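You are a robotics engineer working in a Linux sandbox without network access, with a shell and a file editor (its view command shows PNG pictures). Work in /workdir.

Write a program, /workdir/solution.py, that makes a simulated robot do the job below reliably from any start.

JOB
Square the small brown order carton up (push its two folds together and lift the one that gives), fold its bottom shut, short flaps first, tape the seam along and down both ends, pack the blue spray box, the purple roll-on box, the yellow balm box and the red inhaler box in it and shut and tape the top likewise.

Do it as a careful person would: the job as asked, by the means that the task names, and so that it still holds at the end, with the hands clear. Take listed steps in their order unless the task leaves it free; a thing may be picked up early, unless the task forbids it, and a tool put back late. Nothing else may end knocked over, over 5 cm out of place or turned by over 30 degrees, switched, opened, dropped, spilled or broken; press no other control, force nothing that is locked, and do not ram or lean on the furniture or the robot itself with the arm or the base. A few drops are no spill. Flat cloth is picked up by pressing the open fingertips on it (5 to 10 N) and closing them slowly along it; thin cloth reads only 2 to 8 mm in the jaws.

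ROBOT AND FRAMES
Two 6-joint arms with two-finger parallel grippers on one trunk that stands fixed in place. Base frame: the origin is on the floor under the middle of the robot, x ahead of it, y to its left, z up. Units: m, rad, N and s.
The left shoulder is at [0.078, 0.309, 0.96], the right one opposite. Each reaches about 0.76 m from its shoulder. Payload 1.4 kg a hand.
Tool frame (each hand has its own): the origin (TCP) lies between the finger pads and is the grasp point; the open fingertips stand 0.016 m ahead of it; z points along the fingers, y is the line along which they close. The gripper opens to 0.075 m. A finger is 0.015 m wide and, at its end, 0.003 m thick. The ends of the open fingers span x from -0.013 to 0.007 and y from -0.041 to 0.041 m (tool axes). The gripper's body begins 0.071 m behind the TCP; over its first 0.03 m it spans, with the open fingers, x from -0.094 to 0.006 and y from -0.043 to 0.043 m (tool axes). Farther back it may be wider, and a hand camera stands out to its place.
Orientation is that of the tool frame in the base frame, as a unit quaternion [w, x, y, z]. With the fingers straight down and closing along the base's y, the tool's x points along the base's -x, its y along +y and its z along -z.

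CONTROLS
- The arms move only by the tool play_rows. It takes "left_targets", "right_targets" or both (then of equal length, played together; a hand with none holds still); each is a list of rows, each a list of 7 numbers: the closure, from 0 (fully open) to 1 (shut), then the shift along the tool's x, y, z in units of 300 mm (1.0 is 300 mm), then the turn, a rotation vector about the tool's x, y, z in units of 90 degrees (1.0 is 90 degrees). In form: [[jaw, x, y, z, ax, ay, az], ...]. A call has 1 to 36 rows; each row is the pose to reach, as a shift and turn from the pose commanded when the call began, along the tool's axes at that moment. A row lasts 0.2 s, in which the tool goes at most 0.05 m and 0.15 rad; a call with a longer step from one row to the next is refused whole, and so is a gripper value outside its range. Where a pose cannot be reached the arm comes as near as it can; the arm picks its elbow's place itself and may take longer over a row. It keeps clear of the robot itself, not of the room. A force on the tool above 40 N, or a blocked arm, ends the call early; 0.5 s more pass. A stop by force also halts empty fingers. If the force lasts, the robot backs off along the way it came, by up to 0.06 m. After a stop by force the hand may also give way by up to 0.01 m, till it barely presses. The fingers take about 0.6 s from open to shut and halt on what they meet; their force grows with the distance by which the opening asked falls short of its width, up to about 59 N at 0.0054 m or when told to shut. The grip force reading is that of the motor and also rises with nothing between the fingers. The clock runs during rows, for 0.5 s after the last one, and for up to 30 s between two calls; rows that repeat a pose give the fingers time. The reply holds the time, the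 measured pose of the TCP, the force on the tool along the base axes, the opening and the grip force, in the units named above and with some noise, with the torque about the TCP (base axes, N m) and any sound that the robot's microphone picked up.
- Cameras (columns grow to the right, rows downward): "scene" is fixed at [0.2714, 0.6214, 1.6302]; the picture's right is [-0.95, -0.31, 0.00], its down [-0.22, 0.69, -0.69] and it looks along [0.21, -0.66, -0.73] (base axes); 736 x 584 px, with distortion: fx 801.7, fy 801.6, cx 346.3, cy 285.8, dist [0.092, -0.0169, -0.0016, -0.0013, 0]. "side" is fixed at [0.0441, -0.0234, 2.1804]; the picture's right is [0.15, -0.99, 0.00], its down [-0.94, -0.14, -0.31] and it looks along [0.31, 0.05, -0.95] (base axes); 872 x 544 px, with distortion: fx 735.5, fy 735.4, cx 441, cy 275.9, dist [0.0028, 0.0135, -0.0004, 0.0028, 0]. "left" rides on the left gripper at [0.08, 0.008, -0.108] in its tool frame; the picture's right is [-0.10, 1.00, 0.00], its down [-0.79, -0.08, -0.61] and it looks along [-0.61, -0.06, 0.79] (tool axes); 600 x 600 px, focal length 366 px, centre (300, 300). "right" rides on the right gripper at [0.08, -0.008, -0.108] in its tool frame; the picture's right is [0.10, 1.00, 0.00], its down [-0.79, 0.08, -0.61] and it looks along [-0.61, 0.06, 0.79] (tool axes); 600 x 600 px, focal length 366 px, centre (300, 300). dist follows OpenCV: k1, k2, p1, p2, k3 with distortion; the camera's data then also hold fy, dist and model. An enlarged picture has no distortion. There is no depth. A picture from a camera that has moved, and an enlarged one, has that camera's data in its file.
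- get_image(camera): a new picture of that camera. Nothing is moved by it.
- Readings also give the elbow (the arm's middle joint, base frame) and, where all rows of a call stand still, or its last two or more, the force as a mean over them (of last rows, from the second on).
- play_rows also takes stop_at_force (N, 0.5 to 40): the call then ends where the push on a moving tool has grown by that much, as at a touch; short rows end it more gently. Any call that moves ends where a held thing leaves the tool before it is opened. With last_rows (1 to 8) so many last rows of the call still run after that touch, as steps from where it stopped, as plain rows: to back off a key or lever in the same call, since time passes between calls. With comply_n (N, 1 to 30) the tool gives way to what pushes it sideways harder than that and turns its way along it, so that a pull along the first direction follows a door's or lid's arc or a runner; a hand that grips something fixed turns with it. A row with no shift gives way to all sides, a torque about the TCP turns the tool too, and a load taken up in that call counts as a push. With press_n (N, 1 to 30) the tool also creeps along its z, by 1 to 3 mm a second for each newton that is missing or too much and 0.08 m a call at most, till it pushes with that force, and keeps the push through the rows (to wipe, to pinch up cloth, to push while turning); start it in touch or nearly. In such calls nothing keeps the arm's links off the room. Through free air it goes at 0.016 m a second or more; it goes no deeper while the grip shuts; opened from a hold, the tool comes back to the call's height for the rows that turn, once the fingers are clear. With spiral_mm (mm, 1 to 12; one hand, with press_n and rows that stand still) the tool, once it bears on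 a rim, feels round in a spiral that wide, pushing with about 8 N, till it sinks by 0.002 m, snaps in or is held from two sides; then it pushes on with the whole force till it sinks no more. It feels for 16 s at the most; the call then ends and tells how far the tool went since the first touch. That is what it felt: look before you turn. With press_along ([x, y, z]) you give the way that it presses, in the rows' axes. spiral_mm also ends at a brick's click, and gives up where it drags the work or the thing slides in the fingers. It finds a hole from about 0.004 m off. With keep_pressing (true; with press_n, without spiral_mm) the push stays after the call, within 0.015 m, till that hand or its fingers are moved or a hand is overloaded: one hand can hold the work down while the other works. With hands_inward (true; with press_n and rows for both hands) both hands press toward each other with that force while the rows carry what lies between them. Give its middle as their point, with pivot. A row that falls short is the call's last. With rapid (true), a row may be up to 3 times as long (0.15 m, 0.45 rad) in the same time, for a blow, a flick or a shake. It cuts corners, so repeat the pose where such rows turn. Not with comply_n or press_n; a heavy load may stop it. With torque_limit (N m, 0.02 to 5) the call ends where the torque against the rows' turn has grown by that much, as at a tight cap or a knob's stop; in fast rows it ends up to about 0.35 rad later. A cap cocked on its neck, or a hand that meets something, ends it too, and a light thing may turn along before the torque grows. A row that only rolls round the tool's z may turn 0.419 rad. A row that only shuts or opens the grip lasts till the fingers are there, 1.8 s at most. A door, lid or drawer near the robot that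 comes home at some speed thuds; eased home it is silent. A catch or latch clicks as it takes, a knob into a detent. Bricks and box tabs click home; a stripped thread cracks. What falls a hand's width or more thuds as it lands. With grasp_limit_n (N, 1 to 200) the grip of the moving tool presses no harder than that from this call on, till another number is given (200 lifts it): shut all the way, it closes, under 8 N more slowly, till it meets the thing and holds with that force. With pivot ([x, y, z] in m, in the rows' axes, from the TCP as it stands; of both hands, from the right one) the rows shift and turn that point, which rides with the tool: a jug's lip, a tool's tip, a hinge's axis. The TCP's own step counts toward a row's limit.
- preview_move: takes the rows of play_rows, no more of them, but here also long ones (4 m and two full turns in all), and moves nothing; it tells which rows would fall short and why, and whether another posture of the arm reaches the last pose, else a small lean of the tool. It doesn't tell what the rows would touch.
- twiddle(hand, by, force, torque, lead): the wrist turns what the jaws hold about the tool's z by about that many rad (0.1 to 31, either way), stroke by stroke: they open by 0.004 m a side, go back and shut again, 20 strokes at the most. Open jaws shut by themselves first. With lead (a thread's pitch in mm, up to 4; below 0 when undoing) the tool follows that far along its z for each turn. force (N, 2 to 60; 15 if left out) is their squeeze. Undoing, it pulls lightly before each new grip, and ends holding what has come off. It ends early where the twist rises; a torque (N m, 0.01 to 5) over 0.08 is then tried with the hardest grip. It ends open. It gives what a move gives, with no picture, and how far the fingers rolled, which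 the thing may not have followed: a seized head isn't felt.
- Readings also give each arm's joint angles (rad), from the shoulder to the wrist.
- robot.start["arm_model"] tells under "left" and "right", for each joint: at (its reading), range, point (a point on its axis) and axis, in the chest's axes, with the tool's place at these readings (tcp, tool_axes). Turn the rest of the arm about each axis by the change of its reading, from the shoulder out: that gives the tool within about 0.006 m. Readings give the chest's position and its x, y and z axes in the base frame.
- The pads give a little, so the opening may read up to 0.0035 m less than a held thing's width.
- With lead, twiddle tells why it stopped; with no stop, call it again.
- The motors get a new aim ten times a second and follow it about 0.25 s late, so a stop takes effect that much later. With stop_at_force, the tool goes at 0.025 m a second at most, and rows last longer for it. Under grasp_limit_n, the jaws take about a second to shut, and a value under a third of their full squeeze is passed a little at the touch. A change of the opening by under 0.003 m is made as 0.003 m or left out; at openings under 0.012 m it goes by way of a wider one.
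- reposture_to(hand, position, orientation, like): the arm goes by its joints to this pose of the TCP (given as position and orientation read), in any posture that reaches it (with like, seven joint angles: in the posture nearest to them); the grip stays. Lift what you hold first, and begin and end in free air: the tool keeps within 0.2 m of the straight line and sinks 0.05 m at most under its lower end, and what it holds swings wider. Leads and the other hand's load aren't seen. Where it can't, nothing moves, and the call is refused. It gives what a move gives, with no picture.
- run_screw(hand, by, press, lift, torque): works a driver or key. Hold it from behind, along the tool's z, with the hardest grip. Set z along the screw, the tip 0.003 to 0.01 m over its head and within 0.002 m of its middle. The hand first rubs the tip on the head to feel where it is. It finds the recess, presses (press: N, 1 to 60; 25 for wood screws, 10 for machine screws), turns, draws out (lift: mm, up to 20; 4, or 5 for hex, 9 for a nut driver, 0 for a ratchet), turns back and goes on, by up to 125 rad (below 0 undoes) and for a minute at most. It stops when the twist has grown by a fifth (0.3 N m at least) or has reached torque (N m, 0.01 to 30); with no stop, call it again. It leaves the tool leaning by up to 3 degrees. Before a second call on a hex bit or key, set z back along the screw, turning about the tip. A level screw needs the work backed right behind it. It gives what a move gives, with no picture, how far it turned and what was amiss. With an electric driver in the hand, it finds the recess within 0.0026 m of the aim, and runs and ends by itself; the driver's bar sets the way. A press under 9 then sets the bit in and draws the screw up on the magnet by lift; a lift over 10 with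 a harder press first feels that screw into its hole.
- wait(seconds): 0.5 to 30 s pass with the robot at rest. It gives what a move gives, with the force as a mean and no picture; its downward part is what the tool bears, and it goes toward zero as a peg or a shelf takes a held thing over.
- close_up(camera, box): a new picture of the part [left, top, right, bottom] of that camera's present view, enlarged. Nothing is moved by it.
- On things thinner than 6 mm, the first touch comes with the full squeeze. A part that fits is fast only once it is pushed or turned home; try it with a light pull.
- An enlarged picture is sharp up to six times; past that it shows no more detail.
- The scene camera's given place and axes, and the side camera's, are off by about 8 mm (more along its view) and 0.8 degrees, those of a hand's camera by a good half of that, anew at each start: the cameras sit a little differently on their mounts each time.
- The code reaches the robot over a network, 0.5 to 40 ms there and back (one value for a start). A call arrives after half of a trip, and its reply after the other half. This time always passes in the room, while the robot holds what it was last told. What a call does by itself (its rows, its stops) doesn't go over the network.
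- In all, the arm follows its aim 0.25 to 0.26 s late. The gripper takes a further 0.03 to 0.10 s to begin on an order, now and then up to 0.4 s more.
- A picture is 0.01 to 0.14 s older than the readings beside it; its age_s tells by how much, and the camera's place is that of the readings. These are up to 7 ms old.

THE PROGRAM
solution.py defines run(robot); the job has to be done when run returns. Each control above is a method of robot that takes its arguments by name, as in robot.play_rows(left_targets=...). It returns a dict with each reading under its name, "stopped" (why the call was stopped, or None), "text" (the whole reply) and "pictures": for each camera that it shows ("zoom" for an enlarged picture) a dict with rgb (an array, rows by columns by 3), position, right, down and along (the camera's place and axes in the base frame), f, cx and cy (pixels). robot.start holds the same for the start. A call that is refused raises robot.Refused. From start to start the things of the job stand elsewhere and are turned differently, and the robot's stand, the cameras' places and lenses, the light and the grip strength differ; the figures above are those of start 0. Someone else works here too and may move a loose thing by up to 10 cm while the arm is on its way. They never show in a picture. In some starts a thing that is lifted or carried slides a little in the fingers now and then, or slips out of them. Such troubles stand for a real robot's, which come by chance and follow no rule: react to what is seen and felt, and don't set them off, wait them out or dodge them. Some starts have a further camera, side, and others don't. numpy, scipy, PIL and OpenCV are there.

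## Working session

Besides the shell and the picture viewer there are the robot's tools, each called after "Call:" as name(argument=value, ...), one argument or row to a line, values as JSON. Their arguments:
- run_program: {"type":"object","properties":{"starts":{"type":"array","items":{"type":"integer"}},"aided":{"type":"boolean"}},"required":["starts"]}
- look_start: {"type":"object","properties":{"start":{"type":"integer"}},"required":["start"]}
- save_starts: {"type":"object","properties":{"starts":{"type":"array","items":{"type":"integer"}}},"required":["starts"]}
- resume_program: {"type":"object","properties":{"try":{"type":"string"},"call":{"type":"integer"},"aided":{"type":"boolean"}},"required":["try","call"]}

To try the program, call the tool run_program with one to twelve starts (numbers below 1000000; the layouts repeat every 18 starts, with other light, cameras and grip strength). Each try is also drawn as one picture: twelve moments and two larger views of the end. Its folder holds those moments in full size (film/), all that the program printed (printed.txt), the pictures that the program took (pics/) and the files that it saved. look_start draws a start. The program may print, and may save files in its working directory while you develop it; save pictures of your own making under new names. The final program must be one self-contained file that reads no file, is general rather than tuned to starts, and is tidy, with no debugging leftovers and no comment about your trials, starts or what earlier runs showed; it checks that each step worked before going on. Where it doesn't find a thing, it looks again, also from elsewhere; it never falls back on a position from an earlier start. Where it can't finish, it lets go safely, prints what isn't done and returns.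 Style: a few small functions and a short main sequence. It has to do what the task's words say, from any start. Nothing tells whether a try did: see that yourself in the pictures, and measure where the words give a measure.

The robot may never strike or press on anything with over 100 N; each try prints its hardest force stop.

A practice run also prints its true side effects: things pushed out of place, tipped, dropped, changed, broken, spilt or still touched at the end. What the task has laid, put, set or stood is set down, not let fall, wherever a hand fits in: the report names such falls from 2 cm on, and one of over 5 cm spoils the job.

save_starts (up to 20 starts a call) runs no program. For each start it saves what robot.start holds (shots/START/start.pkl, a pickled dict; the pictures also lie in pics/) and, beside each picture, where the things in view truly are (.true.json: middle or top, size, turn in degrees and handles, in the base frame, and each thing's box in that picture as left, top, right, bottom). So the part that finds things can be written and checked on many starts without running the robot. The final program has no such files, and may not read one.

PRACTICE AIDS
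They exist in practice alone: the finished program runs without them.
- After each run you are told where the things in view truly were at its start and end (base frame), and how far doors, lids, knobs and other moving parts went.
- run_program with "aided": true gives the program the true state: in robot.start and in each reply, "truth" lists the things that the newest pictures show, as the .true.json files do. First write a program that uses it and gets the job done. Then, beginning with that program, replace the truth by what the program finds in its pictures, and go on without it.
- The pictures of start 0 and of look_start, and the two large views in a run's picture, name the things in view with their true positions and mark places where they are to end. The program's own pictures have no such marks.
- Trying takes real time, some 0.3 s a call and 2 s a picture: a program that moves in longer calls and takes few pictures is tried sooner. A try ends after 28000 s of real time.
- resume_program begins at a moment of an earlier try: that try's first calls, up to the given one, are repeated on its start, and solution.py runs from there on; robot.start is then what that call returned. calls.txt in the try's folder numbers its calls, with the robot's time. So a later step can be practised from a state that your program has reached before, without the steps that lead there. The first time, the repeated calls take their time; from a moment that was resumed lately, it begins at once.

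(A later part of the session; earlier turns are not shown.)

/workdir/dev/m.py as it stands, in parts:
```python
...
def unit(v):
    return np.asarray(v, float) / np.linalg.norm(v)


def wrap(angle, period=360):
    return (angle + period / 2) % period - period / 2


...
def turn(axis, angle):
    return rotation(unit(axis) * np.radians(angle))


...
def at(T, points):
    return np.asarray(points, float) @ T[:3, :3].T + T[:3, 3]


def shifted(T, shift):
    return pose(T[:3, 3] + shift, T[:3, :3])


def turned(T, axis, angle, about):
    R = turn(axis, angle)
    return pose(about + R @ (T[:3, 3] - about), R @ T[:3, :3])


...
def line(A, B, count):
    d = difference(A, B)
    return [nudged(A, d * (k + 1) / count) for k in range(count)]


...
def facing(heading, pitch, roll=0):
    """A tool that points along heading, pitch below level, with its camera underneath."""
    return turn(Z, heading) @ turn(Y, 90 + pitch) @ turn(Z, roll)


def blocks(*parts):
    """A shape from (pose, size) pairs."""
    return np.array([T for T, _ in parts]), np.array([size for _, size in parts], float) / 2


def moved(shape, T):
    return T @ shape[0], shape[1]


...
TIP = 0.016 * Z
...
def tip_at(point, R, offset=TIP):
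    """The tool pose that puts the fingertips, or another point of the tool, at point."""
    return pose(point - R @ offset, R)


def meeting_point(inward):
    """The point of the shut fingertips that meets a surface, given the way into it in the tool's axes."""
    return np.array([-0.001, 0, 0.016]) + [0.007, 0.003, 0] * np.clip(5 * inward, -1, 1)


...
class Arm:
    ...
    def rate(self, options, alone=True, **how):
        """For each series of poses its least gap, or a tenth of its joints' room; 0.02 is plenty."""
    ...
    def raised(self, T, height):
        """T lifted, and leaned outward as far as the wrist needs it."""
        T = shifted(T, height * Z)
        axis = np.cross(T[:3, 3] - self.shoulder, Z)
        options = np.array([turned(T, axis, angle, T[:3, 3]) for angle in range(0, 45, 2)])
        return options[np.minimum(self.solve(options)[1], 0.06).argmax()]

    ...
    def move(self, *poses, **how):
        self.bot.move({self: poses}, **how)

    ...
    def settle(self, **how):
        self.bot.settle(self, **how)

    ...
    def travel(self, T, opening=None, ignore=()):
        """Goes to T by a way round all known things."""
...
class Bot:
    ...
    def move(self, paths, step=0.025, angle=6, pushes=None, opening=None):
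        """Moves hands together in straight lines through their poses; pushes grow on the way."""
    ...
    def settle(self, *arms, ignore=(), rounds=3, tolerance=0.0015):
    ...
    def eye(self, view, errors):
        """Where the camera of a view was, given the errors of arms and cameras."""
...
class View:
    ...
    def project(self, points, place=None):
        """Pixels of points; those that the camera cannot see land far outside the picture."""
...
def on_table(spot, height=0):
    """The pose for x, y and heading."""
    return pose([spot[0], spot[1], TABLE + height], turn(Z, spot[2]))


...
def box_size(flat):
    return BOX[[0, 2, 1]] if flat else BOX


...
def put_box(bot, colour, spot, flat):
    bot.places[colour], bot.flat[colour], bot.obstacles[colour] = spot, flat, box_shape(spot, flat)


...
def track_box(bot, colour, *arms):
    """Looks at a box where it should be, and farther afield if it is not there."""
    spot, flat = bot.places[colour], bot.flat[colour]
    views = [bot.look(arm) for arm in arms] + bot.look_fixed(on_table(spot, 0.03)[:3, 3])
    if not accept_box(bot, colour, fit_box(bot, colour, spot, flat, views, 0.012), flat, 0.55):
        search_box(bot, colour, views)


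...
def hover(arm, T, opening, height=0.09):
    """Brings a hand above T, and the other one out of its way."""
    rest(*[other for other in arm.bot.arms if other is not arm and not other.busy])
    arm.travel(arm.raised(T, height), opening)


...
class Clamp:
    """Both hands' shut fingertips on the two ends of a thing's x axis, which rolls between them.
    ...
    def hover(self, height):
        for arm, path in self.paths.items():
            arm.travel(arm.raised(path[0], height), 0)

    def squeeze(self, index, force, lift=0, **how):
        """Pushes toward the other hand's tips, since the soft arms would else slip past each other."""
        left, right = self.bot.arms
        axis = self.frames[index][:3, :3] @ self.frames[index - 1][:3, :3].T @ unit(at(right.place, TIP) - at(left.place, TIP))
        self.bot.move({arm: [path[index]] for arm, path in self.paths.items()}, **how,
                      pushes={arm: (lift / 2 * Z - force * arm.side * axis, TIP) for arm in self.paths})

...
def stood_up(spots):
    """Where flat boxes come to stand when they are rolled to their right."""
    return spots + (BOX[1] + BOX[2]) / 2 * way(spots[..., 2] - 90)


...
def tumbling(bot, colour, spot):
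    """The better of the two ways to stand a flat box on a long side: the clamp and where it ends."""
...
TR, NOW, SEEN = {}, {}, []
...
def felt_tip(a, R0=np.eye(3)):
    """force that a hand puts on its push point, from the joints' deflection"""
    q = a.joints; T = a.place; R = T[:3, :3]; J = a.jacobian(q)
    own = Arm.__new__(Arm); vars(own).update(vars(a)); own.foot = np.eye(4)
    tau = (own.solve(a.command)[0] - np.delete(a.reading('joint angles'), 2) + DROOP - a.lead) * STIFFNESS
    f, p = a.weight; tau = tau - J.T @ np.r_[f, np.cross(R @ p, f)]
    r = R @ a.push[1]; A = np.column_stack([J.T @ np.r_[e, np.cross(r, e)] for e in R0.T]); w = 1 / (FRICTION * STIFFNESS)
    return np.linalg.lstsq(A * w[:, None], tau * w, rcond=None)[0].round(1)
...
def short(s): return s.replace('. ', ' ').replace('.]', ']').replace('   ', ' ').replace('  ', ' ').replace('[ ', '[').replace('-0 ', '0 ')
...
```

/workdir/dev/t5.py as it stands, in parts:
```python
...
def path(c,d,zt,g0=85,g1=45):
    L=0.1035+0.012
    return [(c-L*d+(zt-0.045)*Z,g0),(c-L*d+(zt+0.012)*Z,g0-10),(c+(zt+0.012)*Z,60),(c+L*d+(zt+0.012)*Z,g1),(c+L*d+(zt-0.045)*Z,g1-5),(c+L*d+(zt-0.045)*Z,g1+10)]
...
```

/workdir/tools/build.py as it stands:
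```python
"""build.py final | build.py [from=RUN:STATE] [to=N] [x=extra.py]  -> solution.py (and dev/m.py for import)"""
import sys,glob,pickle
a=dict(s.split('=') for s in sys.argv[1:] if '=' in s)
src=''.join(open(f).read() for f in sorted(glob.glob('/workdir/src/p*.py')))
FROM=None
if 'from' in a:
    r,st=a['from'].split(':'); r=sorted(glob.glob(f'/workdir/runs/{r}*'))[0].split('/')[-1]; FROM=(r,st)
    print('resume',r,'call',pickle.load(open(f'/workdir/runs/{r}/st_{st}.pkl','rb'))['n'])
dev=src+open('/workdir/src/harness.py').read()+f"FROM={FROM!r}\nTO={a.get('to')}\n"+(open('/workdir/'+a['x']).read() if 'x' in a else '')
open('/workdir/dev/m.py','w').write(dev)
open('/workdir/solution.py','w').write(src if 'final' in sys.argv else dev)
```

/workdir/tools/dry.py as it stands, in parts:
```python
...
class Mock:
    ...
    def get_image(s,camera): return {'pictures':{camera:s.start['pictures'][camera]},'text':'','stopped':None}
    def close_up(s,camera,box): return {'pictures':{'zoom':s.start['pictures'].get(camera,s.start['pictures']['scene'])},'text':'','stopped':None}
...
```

View /workdir/v/a.png

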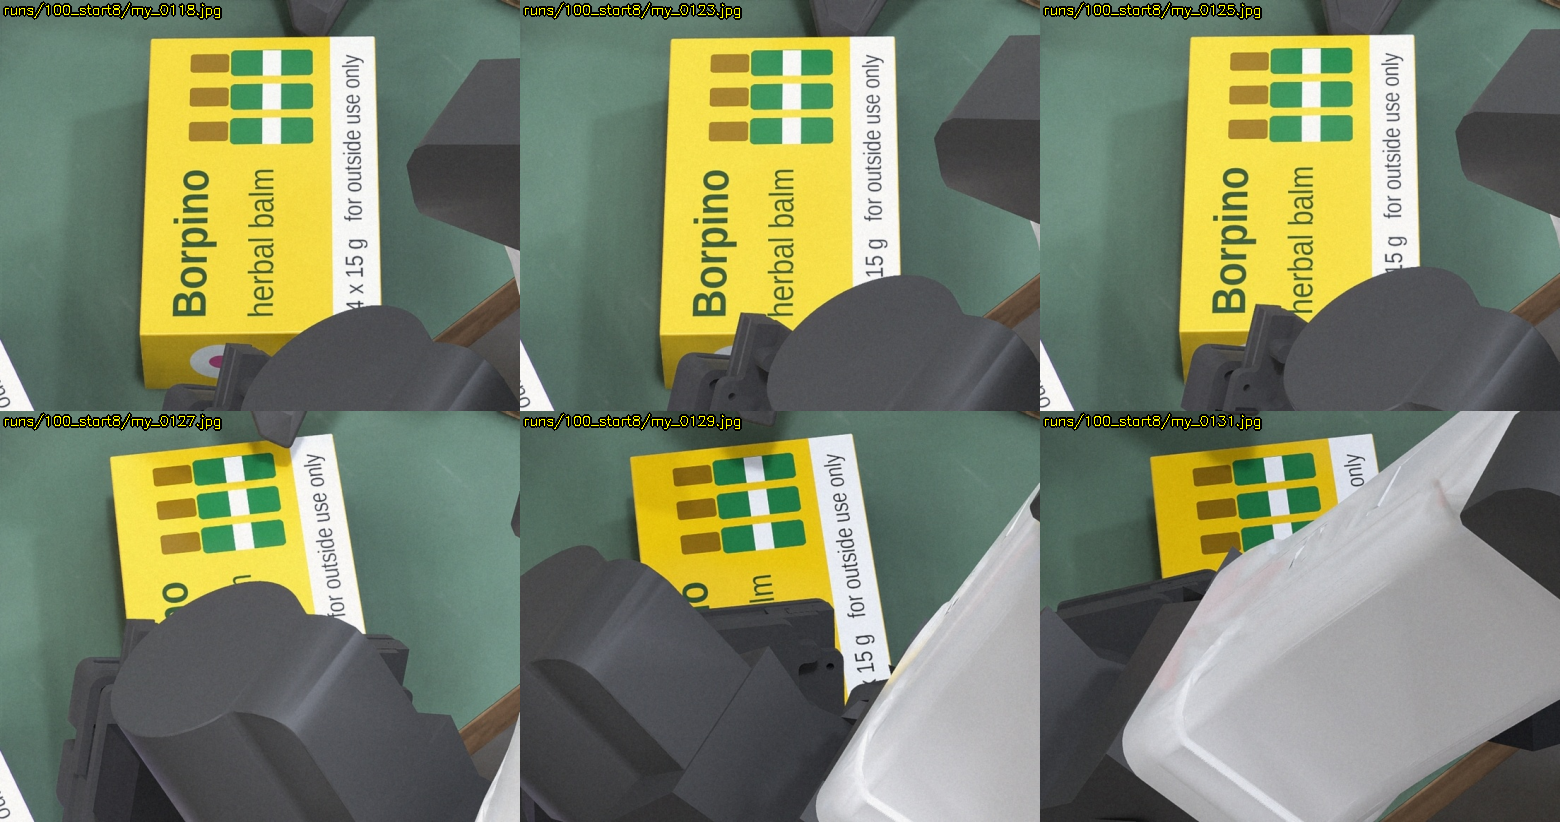

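```bash
cd /workdir && grep -H "tumble\|slide_box" runs/097_start*/printed.txt | cut -c1-150 | head -50; cat src/harness.py
```

```text
runs/097_start0/printed.txt:  224 slide_box left red [ 0.425 -0.008 85.405] flat 16s
runs/097_start0/printed.txt:  247 tumble red [ 0.485 -0.011 80.319]  17s
runs/097_start13/printed.txt:  146 slide_box left red [  0.381  -0.017 -88.718] flat 14s
runs/097_start13/printed.txt:  171 tumble red [ 0.437 -0.016 89.206]  17s
runs/097_start13/printed.txt:  214 slide_box left purple [  0.386  -0.007 -73.685] flat 16s
runs/097_start13/printed.txt:  239 tumble purple [  0.44    0.007 107.327]  18s
runs/097_start16/printed.txt:  175 slide_box left blue [  0.387  -0.026 -87.896] flat 13s
runs/097_start16/printed.txt:  200 tumble blue [  0.319  -0.028 -88.158]  18s
runs/097_start3/printed.txt:  149 slide_box left yellow [ 0.372  0.019 81.991] flat 15s
runs/097_start3/printed.txt:  172 tumble yellow [ 0.422  0.013 82.439]  16s
runs/097_start3/printed.txt:  216 slide_box left purple [ 0.398  0.022 89.685] flat 14s
runs/097_start3/printed.txt:  238 tumble purple [  0.399   0.024 -90.429] flat 17s
runs/097_start3/printed.txt:  263 tumble purple [  0.412   0.026 -81.285] flat 18s
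runs/097_start3/printed.txt:  288 tumble purple [  0.454   0.033 -82.261]  17s
runs/097_start3/printed.txt:  332 slide_box left blue [ 0.374  0.017 88.809] flat 13s
runs/097_start3/printed.txt:  357 tumble blue [ 0.421  0.016 89.543]  17s
runs/097_start5/printed.txt:  130 tumble yellow [  0.372   0.082 -72.891]  17s
runs/097_start5/printed.txt:  176 slide_box left red [ 0.391  0.025 88.267] flat 15s
runs/097_start5/printed.txt:  201 tumble red [ 0.448  0.025 85.52 ]  18s
runs/097_start5/printed.txt:  243 slide_box left blue [  0.394   0.022 -91.666] flat 15s
runs/097_start5/printed.txt:  268 tumble blue [ 0.419  0.027 79.09 ] flat 18s
runs/097_start5/printed.txt:  293 tumble blue [  0.36    0.04  261.473]  16s
runs/097_start8/printed.txt:  108 slide_box left yellow [  0.378  -0.035 -85.378] flat 16s
runs/097_start8/printed.txt:  133 tumble yellow [  0.386  -0.034 -90.445] flat 18s
runs/097_start8/printed.txt:  152 slide_box left yellow [  0.385  -0.035 -90.548] flat 12s
runs/097_start8/printed.txt:  169 slide_box left yellow [  0.385  -0.035 -90.467] flat 10s
runs/097_start8/printed.txt:  187 slide_box left yellow [  0.384  -0.034 -90.41 ] flat 10s
runs/097_start8/printed.txt:  206 slide_box left yellow [  0.379  -0.031 -90.139] flat 10s
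runs/097_start8/printed.txt:  225 slide_box left yellow [  0.379  -0.031 -90.084] flat 11s
runs/097_start8/printed.txt:  250 tumble yellow [  0.376  -0.036 -90.951] flat 19s
runs/097_start8/printed.txt:  273 tumble yellow [ 0.388 -0.032 73.418] flat 17s
runs/097_start8/printed.txt:  294 slide_box left yellow [ 0.383 -0.036 86.991] flat 13s
runs/097_start8/printed.txt:  313 slide_box left yellow [ 0.381 -0.034 88.07 ] flat 9s
runs/097_start8/printed.txt:  330 slide_box left yellow [ 0.379 -0.033 88.9  ] flat 10s
runs/097_start8/printed.txt:  355 tumble yellow [  0.381  -0.033 -90.357] flat 17s
runs/097_start8/printed.txt:  372 slide_box left yellow [  0.38   -0.033 -90.384] flat 13s
runs/097_start8/printed.txt:  397 tumble yellow [  0.373  -0.037 -91.099] flat 17s
runs/097_start8/printed.txt:  422 tumble yellow [ 0.426 -0.037 88.988]  16s


# ======================= development harness =======================
import pickle, time, traceback, sys, os
np.set_printoptions(precision=3, suppress=True, linewidth=200)
TR, NOW, SEEN = {}, {}, []
class Spy:
    def __init__(s, robot, n=0): s.r, s.n, s.start, s.Refused = robot, n, robot.start, robot.Refused; s.note(robot.start)
    def note(s, r):
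        if r.get('truth'):
            NOW.clear(); NOW.update({t['name'].replace('small brown order ', '').replace('carton ', ''): t for t in r['truth']}); TR.update(NOW)
    def __getattr__(s, name):
        def f(**kw):
            r = getattr(s.r, name)(**kw); s.n += 1; s.note(r)
            extra = [l[:150] for l in r['text'].split('\n') if name in ('play_rows', 'wait') and not l.startswith(('t:', 'left_', 'right_', 'chest', 'stops so far', 'left joints allow', 'right joints allow', 'truth', 'heard: rip'))]
            if extra: print('   NOTE', s.n, extra)
            return r
        return f
def lite(v):
    v = pickle.loads(pickle.dumps(vars(v))); v['masks'] = {}; v['rgb'] = v['rgb'].clip(0, 255).round().astype(np.uint8); return v
def unlite(d):
    v = View.__new__(View); vars(v).update(d); v.rgb = v.rgb.astype(np.float32); return v
def dump(bot, name, quiet=False, **kw):
    d = {k: v for k, v in vars(bot).items() if k not in ('robot', 'readings', 'arms', 'left', 'right', 'fixed')}
    pickle.dump(dict(bot=d, arms=[{k: v for k, v in vars(a).items() if k != 'bot'} for a in bot.arms], fixed={k: lite(v) for k, v in bot.fixed.items()}, n=bot.robot.n, tr=TR, kw=kw,
                     readings={k: v for k, v in bot.readings.items() if k not in ('pictures', 'truth')}), open(f'st_{name}.pkl', 'wb'))
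    if not quiet: print('== state', name, 'call', bot.robot.n, 't=%.0f' % bot.readings['t'])
def restore(robot, path):
    d = pickle.load(open(path, 'rb')); bot = Bot.__new__(Bot); vars(bot).update(d['bot']); TR.update(d['tr']); bot.robot = Spy(robot, d['n']) if robot else None; bot.readings = d['readings']
    bot.arms = bot.left, bot.right = Arm.__new__(Arm), Arm.__new__(Arm)
    for a, s in zip(bot.arms, d['arms']): vars(a).update({'held': None, **s}); a.bot = bot
    bot.fixed = {k: unlite(v) for k, v in d['fixed'].items()}; bot.kw = d['kw']
    for k, v in dict(squeezes={}, lying=True, upright=False, packed=[], seams=int(d['bot'].get('upright', 0))).items(): vars(bot).setdefault(k, v)
    if 'grip' in vars(bot): bot.right.grip = bot.grip
    return bot
def overlay(view, shape, place=None, col=(255, 0, 0), im=None):
    im = view.rgb[..., ::-1].clip(0, 255).astype(np.uint8).copy() if im is None else im
    for p in outline(shape, view, view.place if place is None else place, None, 0.004)[2]: cv2.circle(im, (int(round(p[0])), int(round(p[1]))), 1, col, -1)
    return im
def flaps():
    c = NOW.get('carton', {})
    return 'T %s yaw %s tilt %s ' % (c.get('centre'), c.get('yaw'), c.get('tilt')) + ' '.join('%s%.0f' % (''.join(w[0] for w in k.split()), v['now']) for k, v in sorted(NOW.items()) if 'now' in v and abs(v['now']) > 2.5 and k != 'back wall')
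def show(bot, tag='', arms=None):
    print(bot.robot.n, tag, ' | '.join('%s e%s%s F%s op%.1f' % (a.name[0], (d[:3] * 1000).round(0), np.degrees(d[3:]).round(0), a.reading('contact_force').round(0), a.reading('opening') * 1000) for a in arms or bot.arms for d in [difference(a.goal, a.place)]).replace('. ', ' ').replace('.]', ']').replace('  ', ' '))
def snap(bot, tag, target, radius=0.18, save=True):
    views = bot.look_fixed(np.asarray(target), radius); show(bot, tag); print('     ', flaps())
    if save:
        for v in views: cv2.imwrite(f'my_{bot.robot.n:04d}_{tag}_{v.camera}.jpg', v.rgb[..., ::-1].clip(0, 255).astype(np.uint8))
_view = Bot.view
def _logged(self, *a):
    v = _view(self, *a); SEEN.append(v); v.n = self.robot.n; v.truth = dict(NOW); del SEEN[:-40]; return v
Bot.view = _logged
def keep_views(name, count):
    pickle.dump([lite(v) for v in SEEN[-count:]], open(f'views_{name}.pkl', 'wb'))
AFTER = {}
def where(): return ' '.join(f'{f.name}:{f.lineno}' for f in traceback.extract_tb(sys.exc_info()[2]) if f.name not in ('h', 'g', 'check', 'noted', 'move'))
def noting(step):
    def noted(bot):
        try: step(bot)
        except Exception: print('!! call', bot.robot.n, where()); keep_views('c%d' % bot.robot.n, 6); dump(bot, 'c%d' % bot.robot.n, quiet=True); raise
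    return noted
free_hands, take_stock = noting(free_hands), noting(take_stock)
TRIES = 3
def run(robot):
    global BOT
    first = 0
    if FROM: bot = restore(robot, '/workdir/runs/%s/st_%s.pkl' % FROM); first = int(FROM[1]) if FROM[1].isdigit() else len(STEPS)
    else: bot = Bot(Spy(robot))
    BOT = bot
    try:
        for k, (name, step) in list(enumerate(STEPS))[first:TO]:
            t, c = time.time(), time.process_time(); check(attempt(bot, noting(step), TRIES), 'gave up')
            if step.__name__ in AFTER: AFTER[step.__name__](bot)
            dump(bot, str(k + 1), quiet=True); print('== %d %s: call %d t=%.0f real %.0f cpu %.0f' % (k + 1, name, bot.robot.n, bot.readings['t'], time.time() - t, time.process_time() - c))
        if 'extra' in globals(): extra(bot)
        elif k == len(STEPS) - 1: free_hands(bot)
    except Exception:
        print('FAILED at call', bot.robot.n, where(), repr(sys.exc_info()[1])[:300]); keep_views('fail', 10); dump(bot, 'fail')
def _cal(bot):
    k = TR.get('carton')
    if k: print('  carton err', (bot.places['carton'] - np.r_[(np.array(k['centre']) + 0.075 * way(k['yaw']))[:2], k['yaw']]) * [1000, 1000, 1])
    print('  fixed', list(bot.fixed), 'offs', *[np.degrees(a.offsets).round(1) for a in bot.arms])
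def truth_errors(bot):
    for name, t in TR.items():
        key = 'gun' if name == 'red tape gun' else name.split()[0]
        if key in bot.places and ('box' in name or key in ('gun', 'leaflet')):
            e = bot.places[key] - np.r_[t['centre'][:2], t['yaw']]; print('  %s[%.0f %.0f %.0f]' % (key, e[0] * 1000, e[1] * 1000, wrap(e[2], 90)), '' if key not in bot.flat or bot.flat[key] == (t['centre'][2] < 0.77) else 'WRONG-FLAT', end='')
    print()
def _sur(bot):
    keep_views('survey', 8); print('  table', spot_of(bot.table), bot.table_size); truth_errors(bot)
def _cal0(bot): keep_views('cal',20); _cal(bot)
AFTER.update(calibrate=_cal0, survey=_sur)

def logged(name):
    f = globals()[name]
    def g(bot, *a, **k):
        t = time.time(); r = f(bot, *a, **k); c = next((x for x in a if isinstance(x, str)), None)
        print(' ', bot.robot.n, name, *[x.name for x in a if isinstance(x, Arm)], c, c and bot.places[c], c and 'flat' * bot.flat[c], '%.0fs' % (time.time() - t)); dump(bot, 'c%d' % bot.robot.n, quiet=True); return r
    globals()[name] = g
for _n in ('carry_box', 'slide_box', 'tumble'): logged(_n)
AFTER.update(shift_carton_aside=_cal, store_boxes=truth_errors)

def after(name, f):
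    g = globals()[name]
    def h(*a, **k):
        r = g(*a, **k); f(*a, **k); return r
    h.__name__ = name; globals()[name] = h
def _ly(bot, *a):
    k = NOW.get('carton') or TR.get('carton'); w = NOW.get('left wall') or NOW.get('right wall') or {}
    if k: print('  %d lying: fold %.1f (true %s) err' % (bot.robot.n, bot.fold, w.get('now')), ((spot_of(front_wall(bot)) - np.r_[k['centre'][:2], k['yaw']]) * [1000, 1000, 1]).round(0), 'at', bot.places['carton'])
after('track_lying_carton', _ly)

def true_carton():
    w = [NOW.get(k) for k in ('carton', 'back wall')]
    if all(w): return np.r_[np.mean([k['centre'] for k in w], 0)[:2], w[0]['yaw']]
def _st(bot, *a, **k):
    t = true_carton()
    print('  %d carton' % bot.robot.n, bot.places['carton'], 'fold %.0f' % bot.fold, bot.flaps.round(0), t is not None and 'err %s' % (np.r_[(bot.places['carton'] - t)[:2] * 1000, wrap(bot.places['carton'][2] - t[2], 180)].round(0)), flaps().split('tilt')[1], 'q %.2f' % LASTFIT[0].quality, LASTFIT[0].hits)
after('track_carton', _st)
LASTFIT = [None]
after('accept_carton', lambda bot, fit: LASTFIT.__setitem__(0, fit))

def watch(*names):
    """a picture and a line after each move made by these functions"""
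    mv = Bot.move
    def move(bot, *a, **k):
        mv(bot, *a, **k); st = [f for f in traceback.extract_stack() if f.name in names]
        if st:
            tag = '%s_%d' % (st[-1].name[:12], st[-1].lineno); whole = bot.fixed['scene']; c = whole.project(np.r_[bot.places['carton'][:2], 0.88]); h = np.array([190, 150]); c = np.clip(c, h, np.array(whole.rgb.shape[1::-1]) - h)
            p = bot.robot.close_up(camera='scene', box=np.r_[c - h, c + h].astype(int).tolist())['pictures']['zoom']; cv2.imwrite(f'my_{bot.robot.n:04d}_{tag}.jpg', p['rgb'][..., ::-1])
            t = true_carton(); e = '' if t is None else (np.r_[((t - bot.places['carton']) * [1, 1, 0] @ turn(Z, bot.places['carton'][2]))[:2] * 1000, wrap(t[2] - bot.places['carton'][2], 180)].round(0))
            R = turn(Z, bot.places['carton'][2])
            print(('%d %s ' % (bot.robot.n, tag) + ' '.join('%s%s' % (x.name[0], ((at(x.place, x.push[1]) - at(x.goal, x.push[1])) @ R * 1000).round(0)) for x in bot.arms if x in a[0] or x.busy) + ' c%s' % (e,) + flaps().split('tilt')[1] + (true_roller(bot) + felt(bot).split('res')[0] if len(bot.right.cargo) == len(GUN_BALLS) else '')).replace('. ', ' ').replace('.]', ']').replace('  ', ' ').replace('[ ', '[').replace('-0 ', '0 '))
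    Bot.move = move

def true_roller(bot):
    t = NOW.get('red tape gun'); K = standing_pose(bot)
    if not t: return ''
    c, h = at(inverse(K), t['centre']), at(inverse(K), t['handles'][0]); e = h - c
    g = np.arctan2(e[2], e[0]) + np.radians(10.9); side = e[1] / np.linalg.norm(e)
    p = c + 0.1415 * np.array([-np.cos(g), -side, -np.sin(g)]) + 0.0505 * np.array([np.sin(g), 0, -np.cos(g)])
    own = at(inverse(K) @ bot.right.place @ inverse(bot.right.grip), ROLLER)
    return ' roller true%s own%s g%.0f' % (((p - CREST * Z) * 1000).round(0), ((own - CREST * Z) * 1000).round(0), np.degrees(g))
def _gauge(bot):
    d = difference(WORK_GRIP, bot.right.grip); print('  %d gauge' % bot.robot.n, (d[:3] * 1000).round(0), np.degrees(d[3:]).round(1), true_roller(bot))
after('gauge_gun', _gauge)
def _gun(bot, *a):
    t = NOW.get('red tape gun')
    if t: print('  %d gun at' % bot.robot.n, bot.places['gun'], 'err', ((bot.places['gun'] - np.r_[t['centre'][:2], t['yaw']]) * [1000, 1000, 1]).round(0))
after('track_gun', _gun)
def mark(name): after(name, lambda bot, *a, **k: dump(bot, 'c%d' % bot.robot.n))
def felt(bot):
    """force on the roller (carton frame) from the joints' deflection, and what it leaves unexplained"""
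    a = bot.right; q = a.joints; K = standing_pose(bot); T = a.place; R = T[:3, :3]; J = a.jacobian(q)
    own = Arm.__new__(Arm); vars(own).update(vars(a)); own.foot = np.eye(4)
    told = own.solve(a.command)[0]; tau = (told - np.delete(a.reading('joint angles'), 2) + DROOP - a.lead) * STIFFNESS
    f, p = a.weight; tau = tau - J.T @ np.r_[f, np.cross(R @ p, f)]
    r = R @ at(inverse(bot.right.grip), ROLLER); A = np.column_stack([J.T @ np.r_[e, np.cross(r, e)] for e in K[:3, :3].T]); w = 1 / (FRICTION * STIFFNESS)
    F = np.linalg.lstsq(A * w[:, None], tau * w, rcond=None)[0]
    G = inverse(K) @ T @ inverse(bot.right.grip)
    return ' F%s res%s tilt%.0f trim%s' % (F.round(1), ((tau - A @ F) * w).round(0), np.degrees(np.arctan2(-G[2, 0], -G[0, 0])), (a.trim * 100).round(0))
def felt_tip(a, R0=np.eye(3)):
    """force that a hand puts on its push point, from the joints' deflection"""
    q = a.joints; T = a.place; R = T[:3, :3]; J = a.jacobian(q)
    own = Arm.__new__(Arm); vars(own).update(vars(a)); own.foot = np.eye(4)
    tau = (own.solve(a.command)[0] - np.delete(a.reading('joint angles'), 2) + DROOP - a.lead) * STIFFNESS
    f, p = a.weight; tau = tau - J.T @ np.r_[f, np.cross(R @ p, f)]
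    r = R @ a.push[1]; A = np.column_stack([J.T @ np.r_[e, np.cross(r, e)] for e in R0.T]); w = 1 / (FRICTION * STIFFNESS)
    return np.linalg.lstsq(A * w[:, None], tau * w, rcond=None)[0].round(1)
def true_frame(bot):
    bot.robot.get_image(camera='scene'); w = dict(NOW)
    loc = {'carton': (0, 1), 'back wall': (0, -1), 'left wall': (1, 0), 'right wall': (-1, 0)}
    if 'side' in bot.fixed and sum(k in w for k in loc) < 3: bot.robot.get_image(camera='side'); w.update(NOW)
    have = [k for k in loc if k in w]
    if len(have) < 3: return None
    P = np.array([w[k]['centre'] for k in have]); Q = np.array([[loc[k][0] * 0.10175, loc[k][1] * 0.07675, 0] for k in have])
    R = Rotation.align_vectors(P - P.mean(0), Q - Q.mean(0))[0].as_matrix()
    return pose(P.mean(0) - R @ Q.mean(0), R)
def short(s): return s.replace('. ', ' ').replace('.]', ']').replace('   ', ' ').replace('  ', ' ').replace('[ ', '[').replace('-0 ', '0 ')
def report(bot, tag):
    K = true_frame(bot)
    if K is None: print(bot.robot.n, tag, 'no frame'); return
    print(short('%d %s roll%.0f yaw%.0f z%.0f ' % (bot.robot.n, tag, np.degrees(np.arctan2(K[2, 1], K[2, 2])), heading_of(K[:3, 0]), 1000 * (K[2, 3] - TABLE)) + ' '.join('%s%s F%s' % (a.name[0], (at(inverse(K) @ a.place, TIP) * 1000).round(0), felt_tip(a, turn(Z, heading_of(K[:3, 0])))) for a in bot.arms)))

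_tc, CONTRASTS = tape_contrast, []
def tape_contrast(view, T):
    CONTRASTS.append(_tc(view, T)); return CONTRASTS[-1]
_ct = check_tape
def check_tape(bot):
    CONTRASTS.clear(); dump(bot, 'c%d' % bot.robot.n, quiet=True)
    try: _ct(bot)
    finally:
        if CONTRASTS: print('  %d tape' % bot.robot.n, len(CONTRASTS) // 11, (np.reshape(CONTRASTS, (-1, 11)).max(0) * 100).astype(int))
        for v in SEEN[-2 - len(bot.fixed):][:2]: cv2.imwrite('my_tape%d_%s.jpg' % (bot.seams, v.camera), v.rgb[..., ::-1].clip(0, 255).astype(np.uint8))
def _fc(bot): print('  %d found carton' % bot.robot.n, bot.places['carton'], 'lying' * bot.lying, 'fold %.0f' % bot.fold, bot.flaps.round(0), flaps())
after('find_carton', _fc)
mark('lay_tape'); mark('fold_flaps'); mark('lower_box')
```

```bash
cd /workdir && cat > x/t.py <<'EOF'
COL='yellow'; VAR=[None]
def clamp_tools(sign, contact, rolls, gap):
    tools, costs = [], []
    points = [(contact + outside * X) * [sign, 1, 1] for outside in (gap, *[0] * len(rolls), gap)]
    lean, spins, want = VAR[0]
    for spin in spins:
        R = facing(90 + 90 * sign, 90 - lean, spin)
        tip = meeting_point(-sign * R[0])
        for start in range(-75, 76, 15):
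            tools.append([tip_at(point, turn(X, start) @ R, tip) for point, roll in zip(points, (rolls[0], *rolls, rolls[-1]))]); costs.append(abs(start-want)*1e-4)
    return np.array(tools), np.array(costs)
def truth(bot):
    bot.robot.get_image(camera='scene'); return next((v for k,v in NOW.items() if k.startswith(COL) and k.endswith('box')),None)
def test(bot,lean,spins,want,force,flip):
    VAR[0]=(lean,spins,want); t=truth(bot); spot=np.r_[t['centre'][:2],t['yaw']]+OFF[0]; spot[2]=(90 if flip else -90)+wrap(spot[2]-90,180); put_box(bot,COL,spot,True)
    size,rolls=box_size(True),(0,15,30,15,0); start=on_table(spot,size[2]/2)
    frames=[shifted(turned(start,start[:3,0],roll,at(start,-size/2*[0,1,1])),0.003*(0<roll<90)*Z) for roll in rolls]
    c=Clamp(bot,COL,blocks((np.eye(4),size)),(size[0]/2,0.022,-0.002),frames,rolls,0.012)
    if c.score<0: print(lean,spins,flip,'no room'); return
    c.hover(0.06); F=c.frames[0]
    def tips(k): return ' '.join('%s%s'%(x.name[0],((at(x.place,TIP)-at(x.goal,TIP))@F[:3,:3]*1000).round(0)) for x in bot.arms)
    bot.move({arm: path[:1] for arm, path in c.paths.items()}, step=0.015); bot.settle(*c.paths)
    bot.move({arm: line(path[0], path[1], 6)[4:5] for arm, path in c.paths.items()}, step=0.004); s0=tips(0)
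    c.squeeze(1,force,0,step=0.003,angle=4); s1=tips(1)+' F'+' '.join(str(felt_tip(x,F[:3,:3])) for x in bot.arms)
    for k in (2,3): c.squeeze(k,force,1.5,step=0.008,angle=4)
    t=truth(bot); s2=tips(3); L=np.linalg.inv(F)@c.paths[bot.left][1]
    print(short('%d lean%d spin%s flip%d F%.1f z%s x%s | tilt %s\n    near %s | sq %s | up %s'%(bot.robot.n,lean,spins[0],flip,force,L[:3,2].round(1),L[:3,0].round(1),90-t.get('tilt',0),s0,s1,s2)))
    for k in (4,5): c.squeeze(k,force,1.5*(k<5),step=0.008,angle=4)
    c.squeeze(5,0,step=0.003); bot.move({arm: [path[-1], arm.raised(path[-1], 0.06)] for arm, path in c.paths.items()}, step=0.015)
OFF=[0]
def extra(bot):
    tumbling_=None; VAR[0]=(45,(110,-110),0)
    tumbling(bot,COL,bot.places[COL])[0].hover(0.1); track_box(bot,COL,*bot.arms)
    t=truth(bot); OFF[0]=bot.places[COL]-np.r_[t['centre'][:2],t['yaw']]; OFF[0][2]=wrap(OFF[0][2],180); print('off',OFF[0])
    for lean,spins,want,force,flip in [(45,(110,-110),-45,6.5,0),(45,(90,-90),-45,6.5,0),(57,(110,-110),-45,6.5,0),(57,(90,-90),-45,6.5,0),(57,(135,-135),-45,6.5,0),(57,(180,),0,6.5,0),(65,(180,),0,6.5,0),(45,(90,-90),0,6.5,0),(45,(70,-70),0,6.5,0),(57,(90,-90),0,6.5,0),(57,(60,-60),0,6.5,0),(65,(90,-90),0,6.5,0)]:
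        try: test(bot,lean,spins,want,force,flip)
        except Trouble as e: print(lean,spins,'trouble',e)
EOF
python3 tools/build.py from=097_start8:c108 x=x/t.py
```

```text
resume 097_start8 call 108
```

Call:
resume_program(
  try="097_start8",
  call=108,
  aided=true,
)

```text
start 8: the program ran to its end; ended at 299 s after 78 calls; force stops 0; side effects: none; picture: runs/101_start8/film.png
truly, at the start (base frame, m): small brown order carton middle [0.291, -0.22, 0.742], turned -118.0 degrees; blue spray box middle [0.626, 0.125, 0.757], turned -161.0 degrees; small brown order carton inside top [0.249, -0.198, 0.818], turned -118.0 degrees; purple roll-on box middle [0.493, 0.074, 0.757], turned 119.0 degrees; yellow balm box middle [0.438, -0.086, 0.757], turned 140.0 degrees; red inhaler box middle [0.578, -0.117, 0.757], turned 53.0 degrees; small brown order carton left wall middle [0.303, -0.198, 0.748], turned to 2.0 degrees (shut 90.0, open 0.0); small brown order carton left top flap middle [0.38, -0.239, 0.748], turned to 0.0 degrees (shut 90.0, open 0.0); small brown order carton front top flap middle [0.371, -0.263, 0.742], turned to 0.0 degrees (shut 90.0, open 0.0); small brown order carton left bottom flap middle [0.225, -0.157, 0.748], turned to 0.0 degrees (shut 90.0, open 0.0); small brown order carton front bottom flap middle [0.21, -0.177, 0.742], turned to 0.0 degrees (shut 90.0, open 0.0); small brown order carton back wall middle [0.22, -0.352, 0.751], turned to 178.0 degrees (shut 90.0, open 0.0); small brown order carton back top flap middle [0.301, -0.395, 0.751], turned to 0.0 degrees (shut 90.0, open 0.0); small brown order carton back bottom flap middle [0.14, -0.309, 0.751], turned to 0.0 degrees (shut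 90.0, open 0.0); carton leaflet middle [0.678, -0.233, 0.873], turned -135.0 degrees; red tape gun middle [0.09, -0.545, 0.769], turned -35.0 degrees
truly, at the end (base frame, m): small brown order carton middle [0.288, -0.255, 0.742], turned -115.0 degrees; blue spray box middle [0.626, 0.125, 0.757], turned -161.0 degrees; small brown order carton inside top [0.245, -0.235, 0.818], turned -115.0 degrees; purple roll-on box middle [0.493, 0.074, 0.757], turned 119.0 degrees; yellow balm box middle [0.374, -0.009, 0.757], turned 101.0 degrees; red inhaler box middle [0.578, -0.117, 0.757], turned 53.0 degrees; small brown order carton left top flap middle [0.378, -0.269, 0.748], turned to 0.0 degrees (shut 90.0, open 0.0); small brown order carton left wall middle [0.299, -0.232, 0.748], turned to 2.0 degrees (shut 90.0, open 0.0); small brown order carton front top flap middle [0.371, -0.293, 0.742], turned to 0.1 degrees (shut 90.0, open 0.0); small brown order carton left bottom flap middle [0.219, -0.195, 0.748], turned to 0.0 degrees (shut 90.0, open 0.0); small brown order carton front bottom flap middle [0.205, -0.216, 0.742], turned to 0.1 degrees (shut 90.0, open 0.0); carton leaflet middle [0.678, -0.233, 0.873], turned -135.0 degrees; small brown order carton back top flap middle [0.307, -0.429, 0.751], turned to 0.0 degrees (shut 90.0, open 0.0); small brown order carton back wall middle [0.225, -0.39, 0.751], turned to 178.0 degrees (shut 90.0, open 0.0); small brown order carton back bottom flap middle [0.142, -0.352, 0.751], turned to 0.0 degrees (shut 90.0, open 0.0)
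truly, parts that move: small brown order carton left wall turns from 90 (shut) to 0 (open) degrees: 2 at the start, 2 to 2 on the way, 2 at the end; small brown order carton left top flap turns from 90 (shut) to 0 (open) degrees: 0 at the start, 0 to 0 on the way, 0 at the end; small brown order carton front top flap turns from 90 (shut) to 0 (open) degrees: 0 at the start, 0 to 0.1 on the way, 0.1 at the end; small brown order carton left bottom flap turns from 90 (shut) to 0 (open) degrees: 0 at the start, 0 to 0 on the way, 0 at the end; small brown order carton front bottom flap turns from 90 (shut) to 0 (open) degrees: 0 at the start, 0 to 0.1 on the way, 0.1 at the end; small brown order carton back wall turns from 90 (shut) to 0 (open) degrees: 178 at the start, 178 to 178 on the way, 178 at the end; small brown order carton back top flap turns from 90 (shut) to 0 (open) degrees: 0 at the start, 0 to 0 on the way, 0 at the end; small brown order carton back bottom flap turns from 90 (shut) to 0 (open) degrees: 0 at the start, 0 to 0 on the way, 0 at the end
off [-0.008  0.001  0.53 ]
45 (110, -110) 0 no room
127 lean45 spin90 flip0 F6.5 z[0.7 0.2 -0.7] x[0 -1 -0.3] | tilt 18
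 near l[1 1 2] r[1 -2 -1] | sq l[4 1 3] r[-2 -2 0] F[6.3 -0.2 -0.2] [-6 0.4 0.3] | up l[3 -5 -1] r[-3 -7 0]
57 (110, -110) 0 no room
57 (90, -90) 0 no room
57 (135, -135) 0 no room
57 (180,) 0 no room
65 (180,) 0 no room
148 lean45 spin90 flip0 F6.5 z[0.7 0.2 -0.7] x[0 -1 -0.3] | tilt 0
 near l[2 5 5] r[1 -3 -2] | sq l[4 3 5] r[-2 -2 -2] F[5.4 -0.6 0.3] [-5.2 0.6 1.1] | up l[24 -4 22] r[-17 -9 9]
164 lean45 spin70 flip0 F6.5 z[0.7 0 -0.7] x[-0.2 -0.9 -0.2] | tilt 0
 near l[1 2 4] r[2 0 -2] | sq l[3 3 4] r[-2 -1 -1] F[6 -0.5 -0.5] [-5.9 0.6 0.1] | up l[27 -1 24] r[-19 -7 9]
57 (90, -90) 0 no room
181 lean57 spin60 flip0 F6.5 z[0.8 0 -0.5] x[-0.3 0.9 -0.4] | tilt 0
 near l[3 1 4] r[0 -2 -1] | sq l[5 2 7] r[-1 0 -0] F[6.8 -0.5 -1 ] [-6.1 0.8 0.5] | up l[24 -9 27] r[-16 -9 8]
65 (90, -90) 0 no room
```

```bash
cd /workdir
cat > x/t.py <<'EOF'
COL='yellow'
def truth(bot):
    bot.robot.get_image(camera='scene'); return next((v for k,v in NOW.items() if k.startswith(COL) and k.endswith('box')),None)
def test(bot,lean,spin0,opening,force,flip,full=False):
    t=truth(bot); spot=np.r_[t['centre'][:2],t['yaw']]+OFF[0]; spot[2]=(90 if flip else -90)+wrap(spot[2]-90,180); put_box(bot,COL,spot,True)
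    size,rolls=box_size(True),(0,15,30,15,0) if not full else (0,15,35,55,75,90); start=on_table(spot,size[2]/2)
    frames=[shifted(turned(start,start[:3,0],roll,at(start,-size/2*[0,1,1])),0.003*(0<roll<90)*Z) for roll in rolls]
    frames=np.array([frames[0],*frames,frames[-1]]); paths={}; tips={}; shape=blocks((np.eye(4),size))
    for arm in bot.arms:
        sign=-arm.side*(1 if frames[0][1,0]>0 else -1); tools=[]; costs=[]; pts=[]
        points=[(np.array((size[0]/2,0.022,-0.002))+o*X)*[sign,1,1] for o in (0.012,*[0]*len(rolls),0.012)]
        for spin,follow,st in itertools.product((spin0,-spin0),(1,0.7,0.4),range(-75,46,15)):
            R=facing(90+90*sign,90-lean,spin); inward=-sign*R[0]
            tip=np.array([-0.001+0.006*np.clip(5*inward[0],-1,1),-np.sign(inward[1])*opening/2,0.016])
            tools.append([tip_at(p,turn(X,st+(follow-1)*roll)@R,tip) for p,roll in zip(points,(rolls[0],*rolls,rolls[-1]))]); costs.append(0.008*(1-follow)+1e-5*abs(st)); pts.append(tip)
        options=frames@np.array(tools); sc=arm.rate(options,ignore=(COL,),opening=opening,touch=moved(shape,frames[:,None,None]))
        best=(np.minimum(sc,0.012)-costs-(sc<0.003)).argmax()
        if sc[best]<0.003: print(lean,spin0,flip,'no room',arm.name,sc.max()); return
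        paths[arm]=options[best]; tips[arm]=pts[best]
    for arm,path in paths.items(): arm.travel(arm.raised(path[0],0.06),opening)
    F=frames[0]; left,right=bot.arms
    def err(): return ' '.join('%s%s'%(x.name[0],((at(x.place,tips[x])-at(x.goal,tips[x]))@F[:3,:3]*1000).round(0)) for x in bot.arms)
    def squeeze(i,force,lift=0,**how):
        axis=frames[i][:3,:3]@frames[i-1][:3,:3].T@unit(at(right.place,tips[right])-at(left.place,tips[left]))
        bot.move({a:[p[i]] for a,p in paths.items()},**how,pushes={a:(lift/2*Z-force*a.side*(-axis)*-1,tips[a]) for a in paths})
    bot.move({arm: path[:1] for arm, path in paths.items()}, step=0.015); bot.settle(*paths)
    bot.move({arm: line(path[0], path[1], 6)[4:5] for arm, path in paths.items()}, step=0.004); s0=err()
    squeeze(1,force,0,step=0.003,angle=4); s1=err()+' F'+' '.join(str(felt_tip(x,F[:3,:3])) for x in bot.arms)
    for k in (2,3): squeeze(k,force,1.5,step=0.008,angle=4)
    t=truth(bot); s2=err(); L=np.linalg.inv(F)@paths[left][1]
    whole=bot.fixed['scene']; u=whole.project(F[:3,3]); h=np.array([90,70]); p=bot.robot.close_up(camera='scene',box=np.r_[u-h,u+h].astype(int).tolist())['pictures']['zoom']; cv2.imwrite(f'my_{bot.robot.n:04d}.jpg',p['rgb'][...,::-1])
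    print(short('%d lean%d spin%s flip%d F%.1f z%s | tilt %s\n    near %s | sq %s | up %s'%(bot.robot.n,lean,spin0,flip,force,L[:3,2].round(1),90-t.get('tilt',0),s0,s1,s2)))
    last=len(frames)-2
    for k in range(4,last+1): squeeze(k,force,1.5*(k<last),step=0.008,angle=4)
    squeeze(last,0,step=0.003); bot.move({arm: [path[-1], arm.raised(path[-1], 0.06)] for arm, path in paths.items()}, step=0.015)
    if full: t=truth(bot); print('end',t['centre'],t['yaw'],t.get('tilt'),'wanted',stood_up(spot))
OFF=[0]
def extra(bot):
    tumbling(bot,COL,bot.places[COL])[0].hover(0.1); track_box(bot,COL,*bot.arms)
    t=truth(bot); OFF[0]=bot.places[COL]-np.r_[t['centre'][:2],t['yaw']]; OFF[0][2]=wrap(OFF[0][2],180); print('off',OFF[0])
    for v in [(35,90,0.06,4,0),(35,90,0.06,2.5,0),(35,110,0.06,4,0),(35,70,0.06,4,0),(45,90,0.05,4,0),(28,90,0.065,4,0),(35,90,0.06,4,1),(35,90,0.06,4,0,True)]:
        try: test(bot,*v)
        except Trouble as e: print(v,'trouble',e)
EOF
python3 tools/build.py from=097_start8:c108 x=x/t.py; cat src/p8b*.py | head -60
```

```text
resume 097_start8 call 108


# ---------------------------------------------------------------------------- turning over and packing

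def laying_over(bot, goal):
    """The clamp that lays the taped carton down at goal; it holds beside the middle, so the weight helps."""
    contact, rolls = np.array([LONG / 2 + CARD, 0.05, -0.011]), (0, 20, 45, 75, 90, 90, 90)
    bulk = blocks((pose((TOP - LEGS) / 2 * Z), (LONG + 2 * CARD, WIDE + 2 * CARD, TOP + LEGS)))
    heading, axis = bot.places['carton'][2], contact * [0, 1, 1]
    first, last = at(standing_pose(bot), axis), at(lying_pose(goal + [0, 0, 180], 90), axis)
    frames = [tip_at(first + share * (last - first) + lift * Z,
                     turn(Z, heading + share * wrap(goal[2] - heading, 180)) @ turn(X, roll), axis)
              for roll, share, lift in zip(rolls, (0, 0.1, 0.3, 0.65, 1, 1, 1), (0, 0.04, 0.065, 0.06, 0.04, 0.012, 0))]
    return Clamp(bot, 'carton', bulk, contact, frames, rolls, 0.025), goal


def lay_over(bot):
    """Both hands take the carton by its ends and lay it down with its open end toward the robot."""
    goals = [free_spot_near(bot, ideal, 0.1, 0.025, (LONG + 0.01, LONG_WALL + FLAP))
             for ideal in ((0.4, -0.19, -100), (0.4, -0.15, -100), (0.4, -0.17, -88))]
    for height in (0.05, 0.02):
        track_carton(bot, *bot.arms, loose=3)
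        clamp, goal = max((laying_over(bot, goal) for goal in goals), key=lambda found: found[0].score)
        check(clamp.score > 0, 'the carton cannot be laid down where it is')
        clamp.hover(height)
    clamp.play(6.5, 0.9)
    put_lying_carton(bot, goal, 90)
    track_lying_carton(bot, *bot.arms)


def turn_over(bot):
    if not bot.upright:
        lay_over(bot)
    stand_up(bot)


PACK_GRIPS, PACK_JAWS = box_grips([(flip, -0.035, 0) for flip in (0, 180)], 0.016), 0.043
FLOOR, RIM = 2 * CARD - TOP, LEGS + TOP - 2 * CARD
SLOTS = ((0.05, 0.075, 10), (-0.05, -0.075, -10), (0.005, 0.03, 0), (-0.022, -0.028, 0))    # way in, place and lean


def across(x, y, height, lean=0):
    """A box across the carton, in its frame, that high above its floor."""
    return pose([x, y, FLOOR + height + abs(way(lean)[1]) * BOX[1] / 2], turn(Y, -lean) @ turn(Z, -90))


def pack_scores(bot, colour, spots):
    """For a box at each spot, how well either of the grips that fit into the carton can be had."""
    boxes = np.array([[on_table(spot, lift) for lift in (0, 0.05)] for spot in spots])
    options = boxes[:, None] @ PACK_GRIPS[:, None]
    return bot.right.rate(options.reshape(-1, 2, 4, 4), ignore=(colour,), opening=0.06).reshape(-1, 2)


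def pack_spot(bot):
    """Where the carton is to stand so as not to hide a box from the right hand."""
    for aside in (0, 0.04, 0.07, 0.1):
        spot = work_spot(bot, aside)
        with supposing(bot, carton=standing_carton(bot, np.r_[spot, 90, 0, 0, 0, 0])):
            if all(carry_grip(bot.right, c, bot.places[c])[0] > 0.005 for c in unpacked(bot)):
                return spot
```

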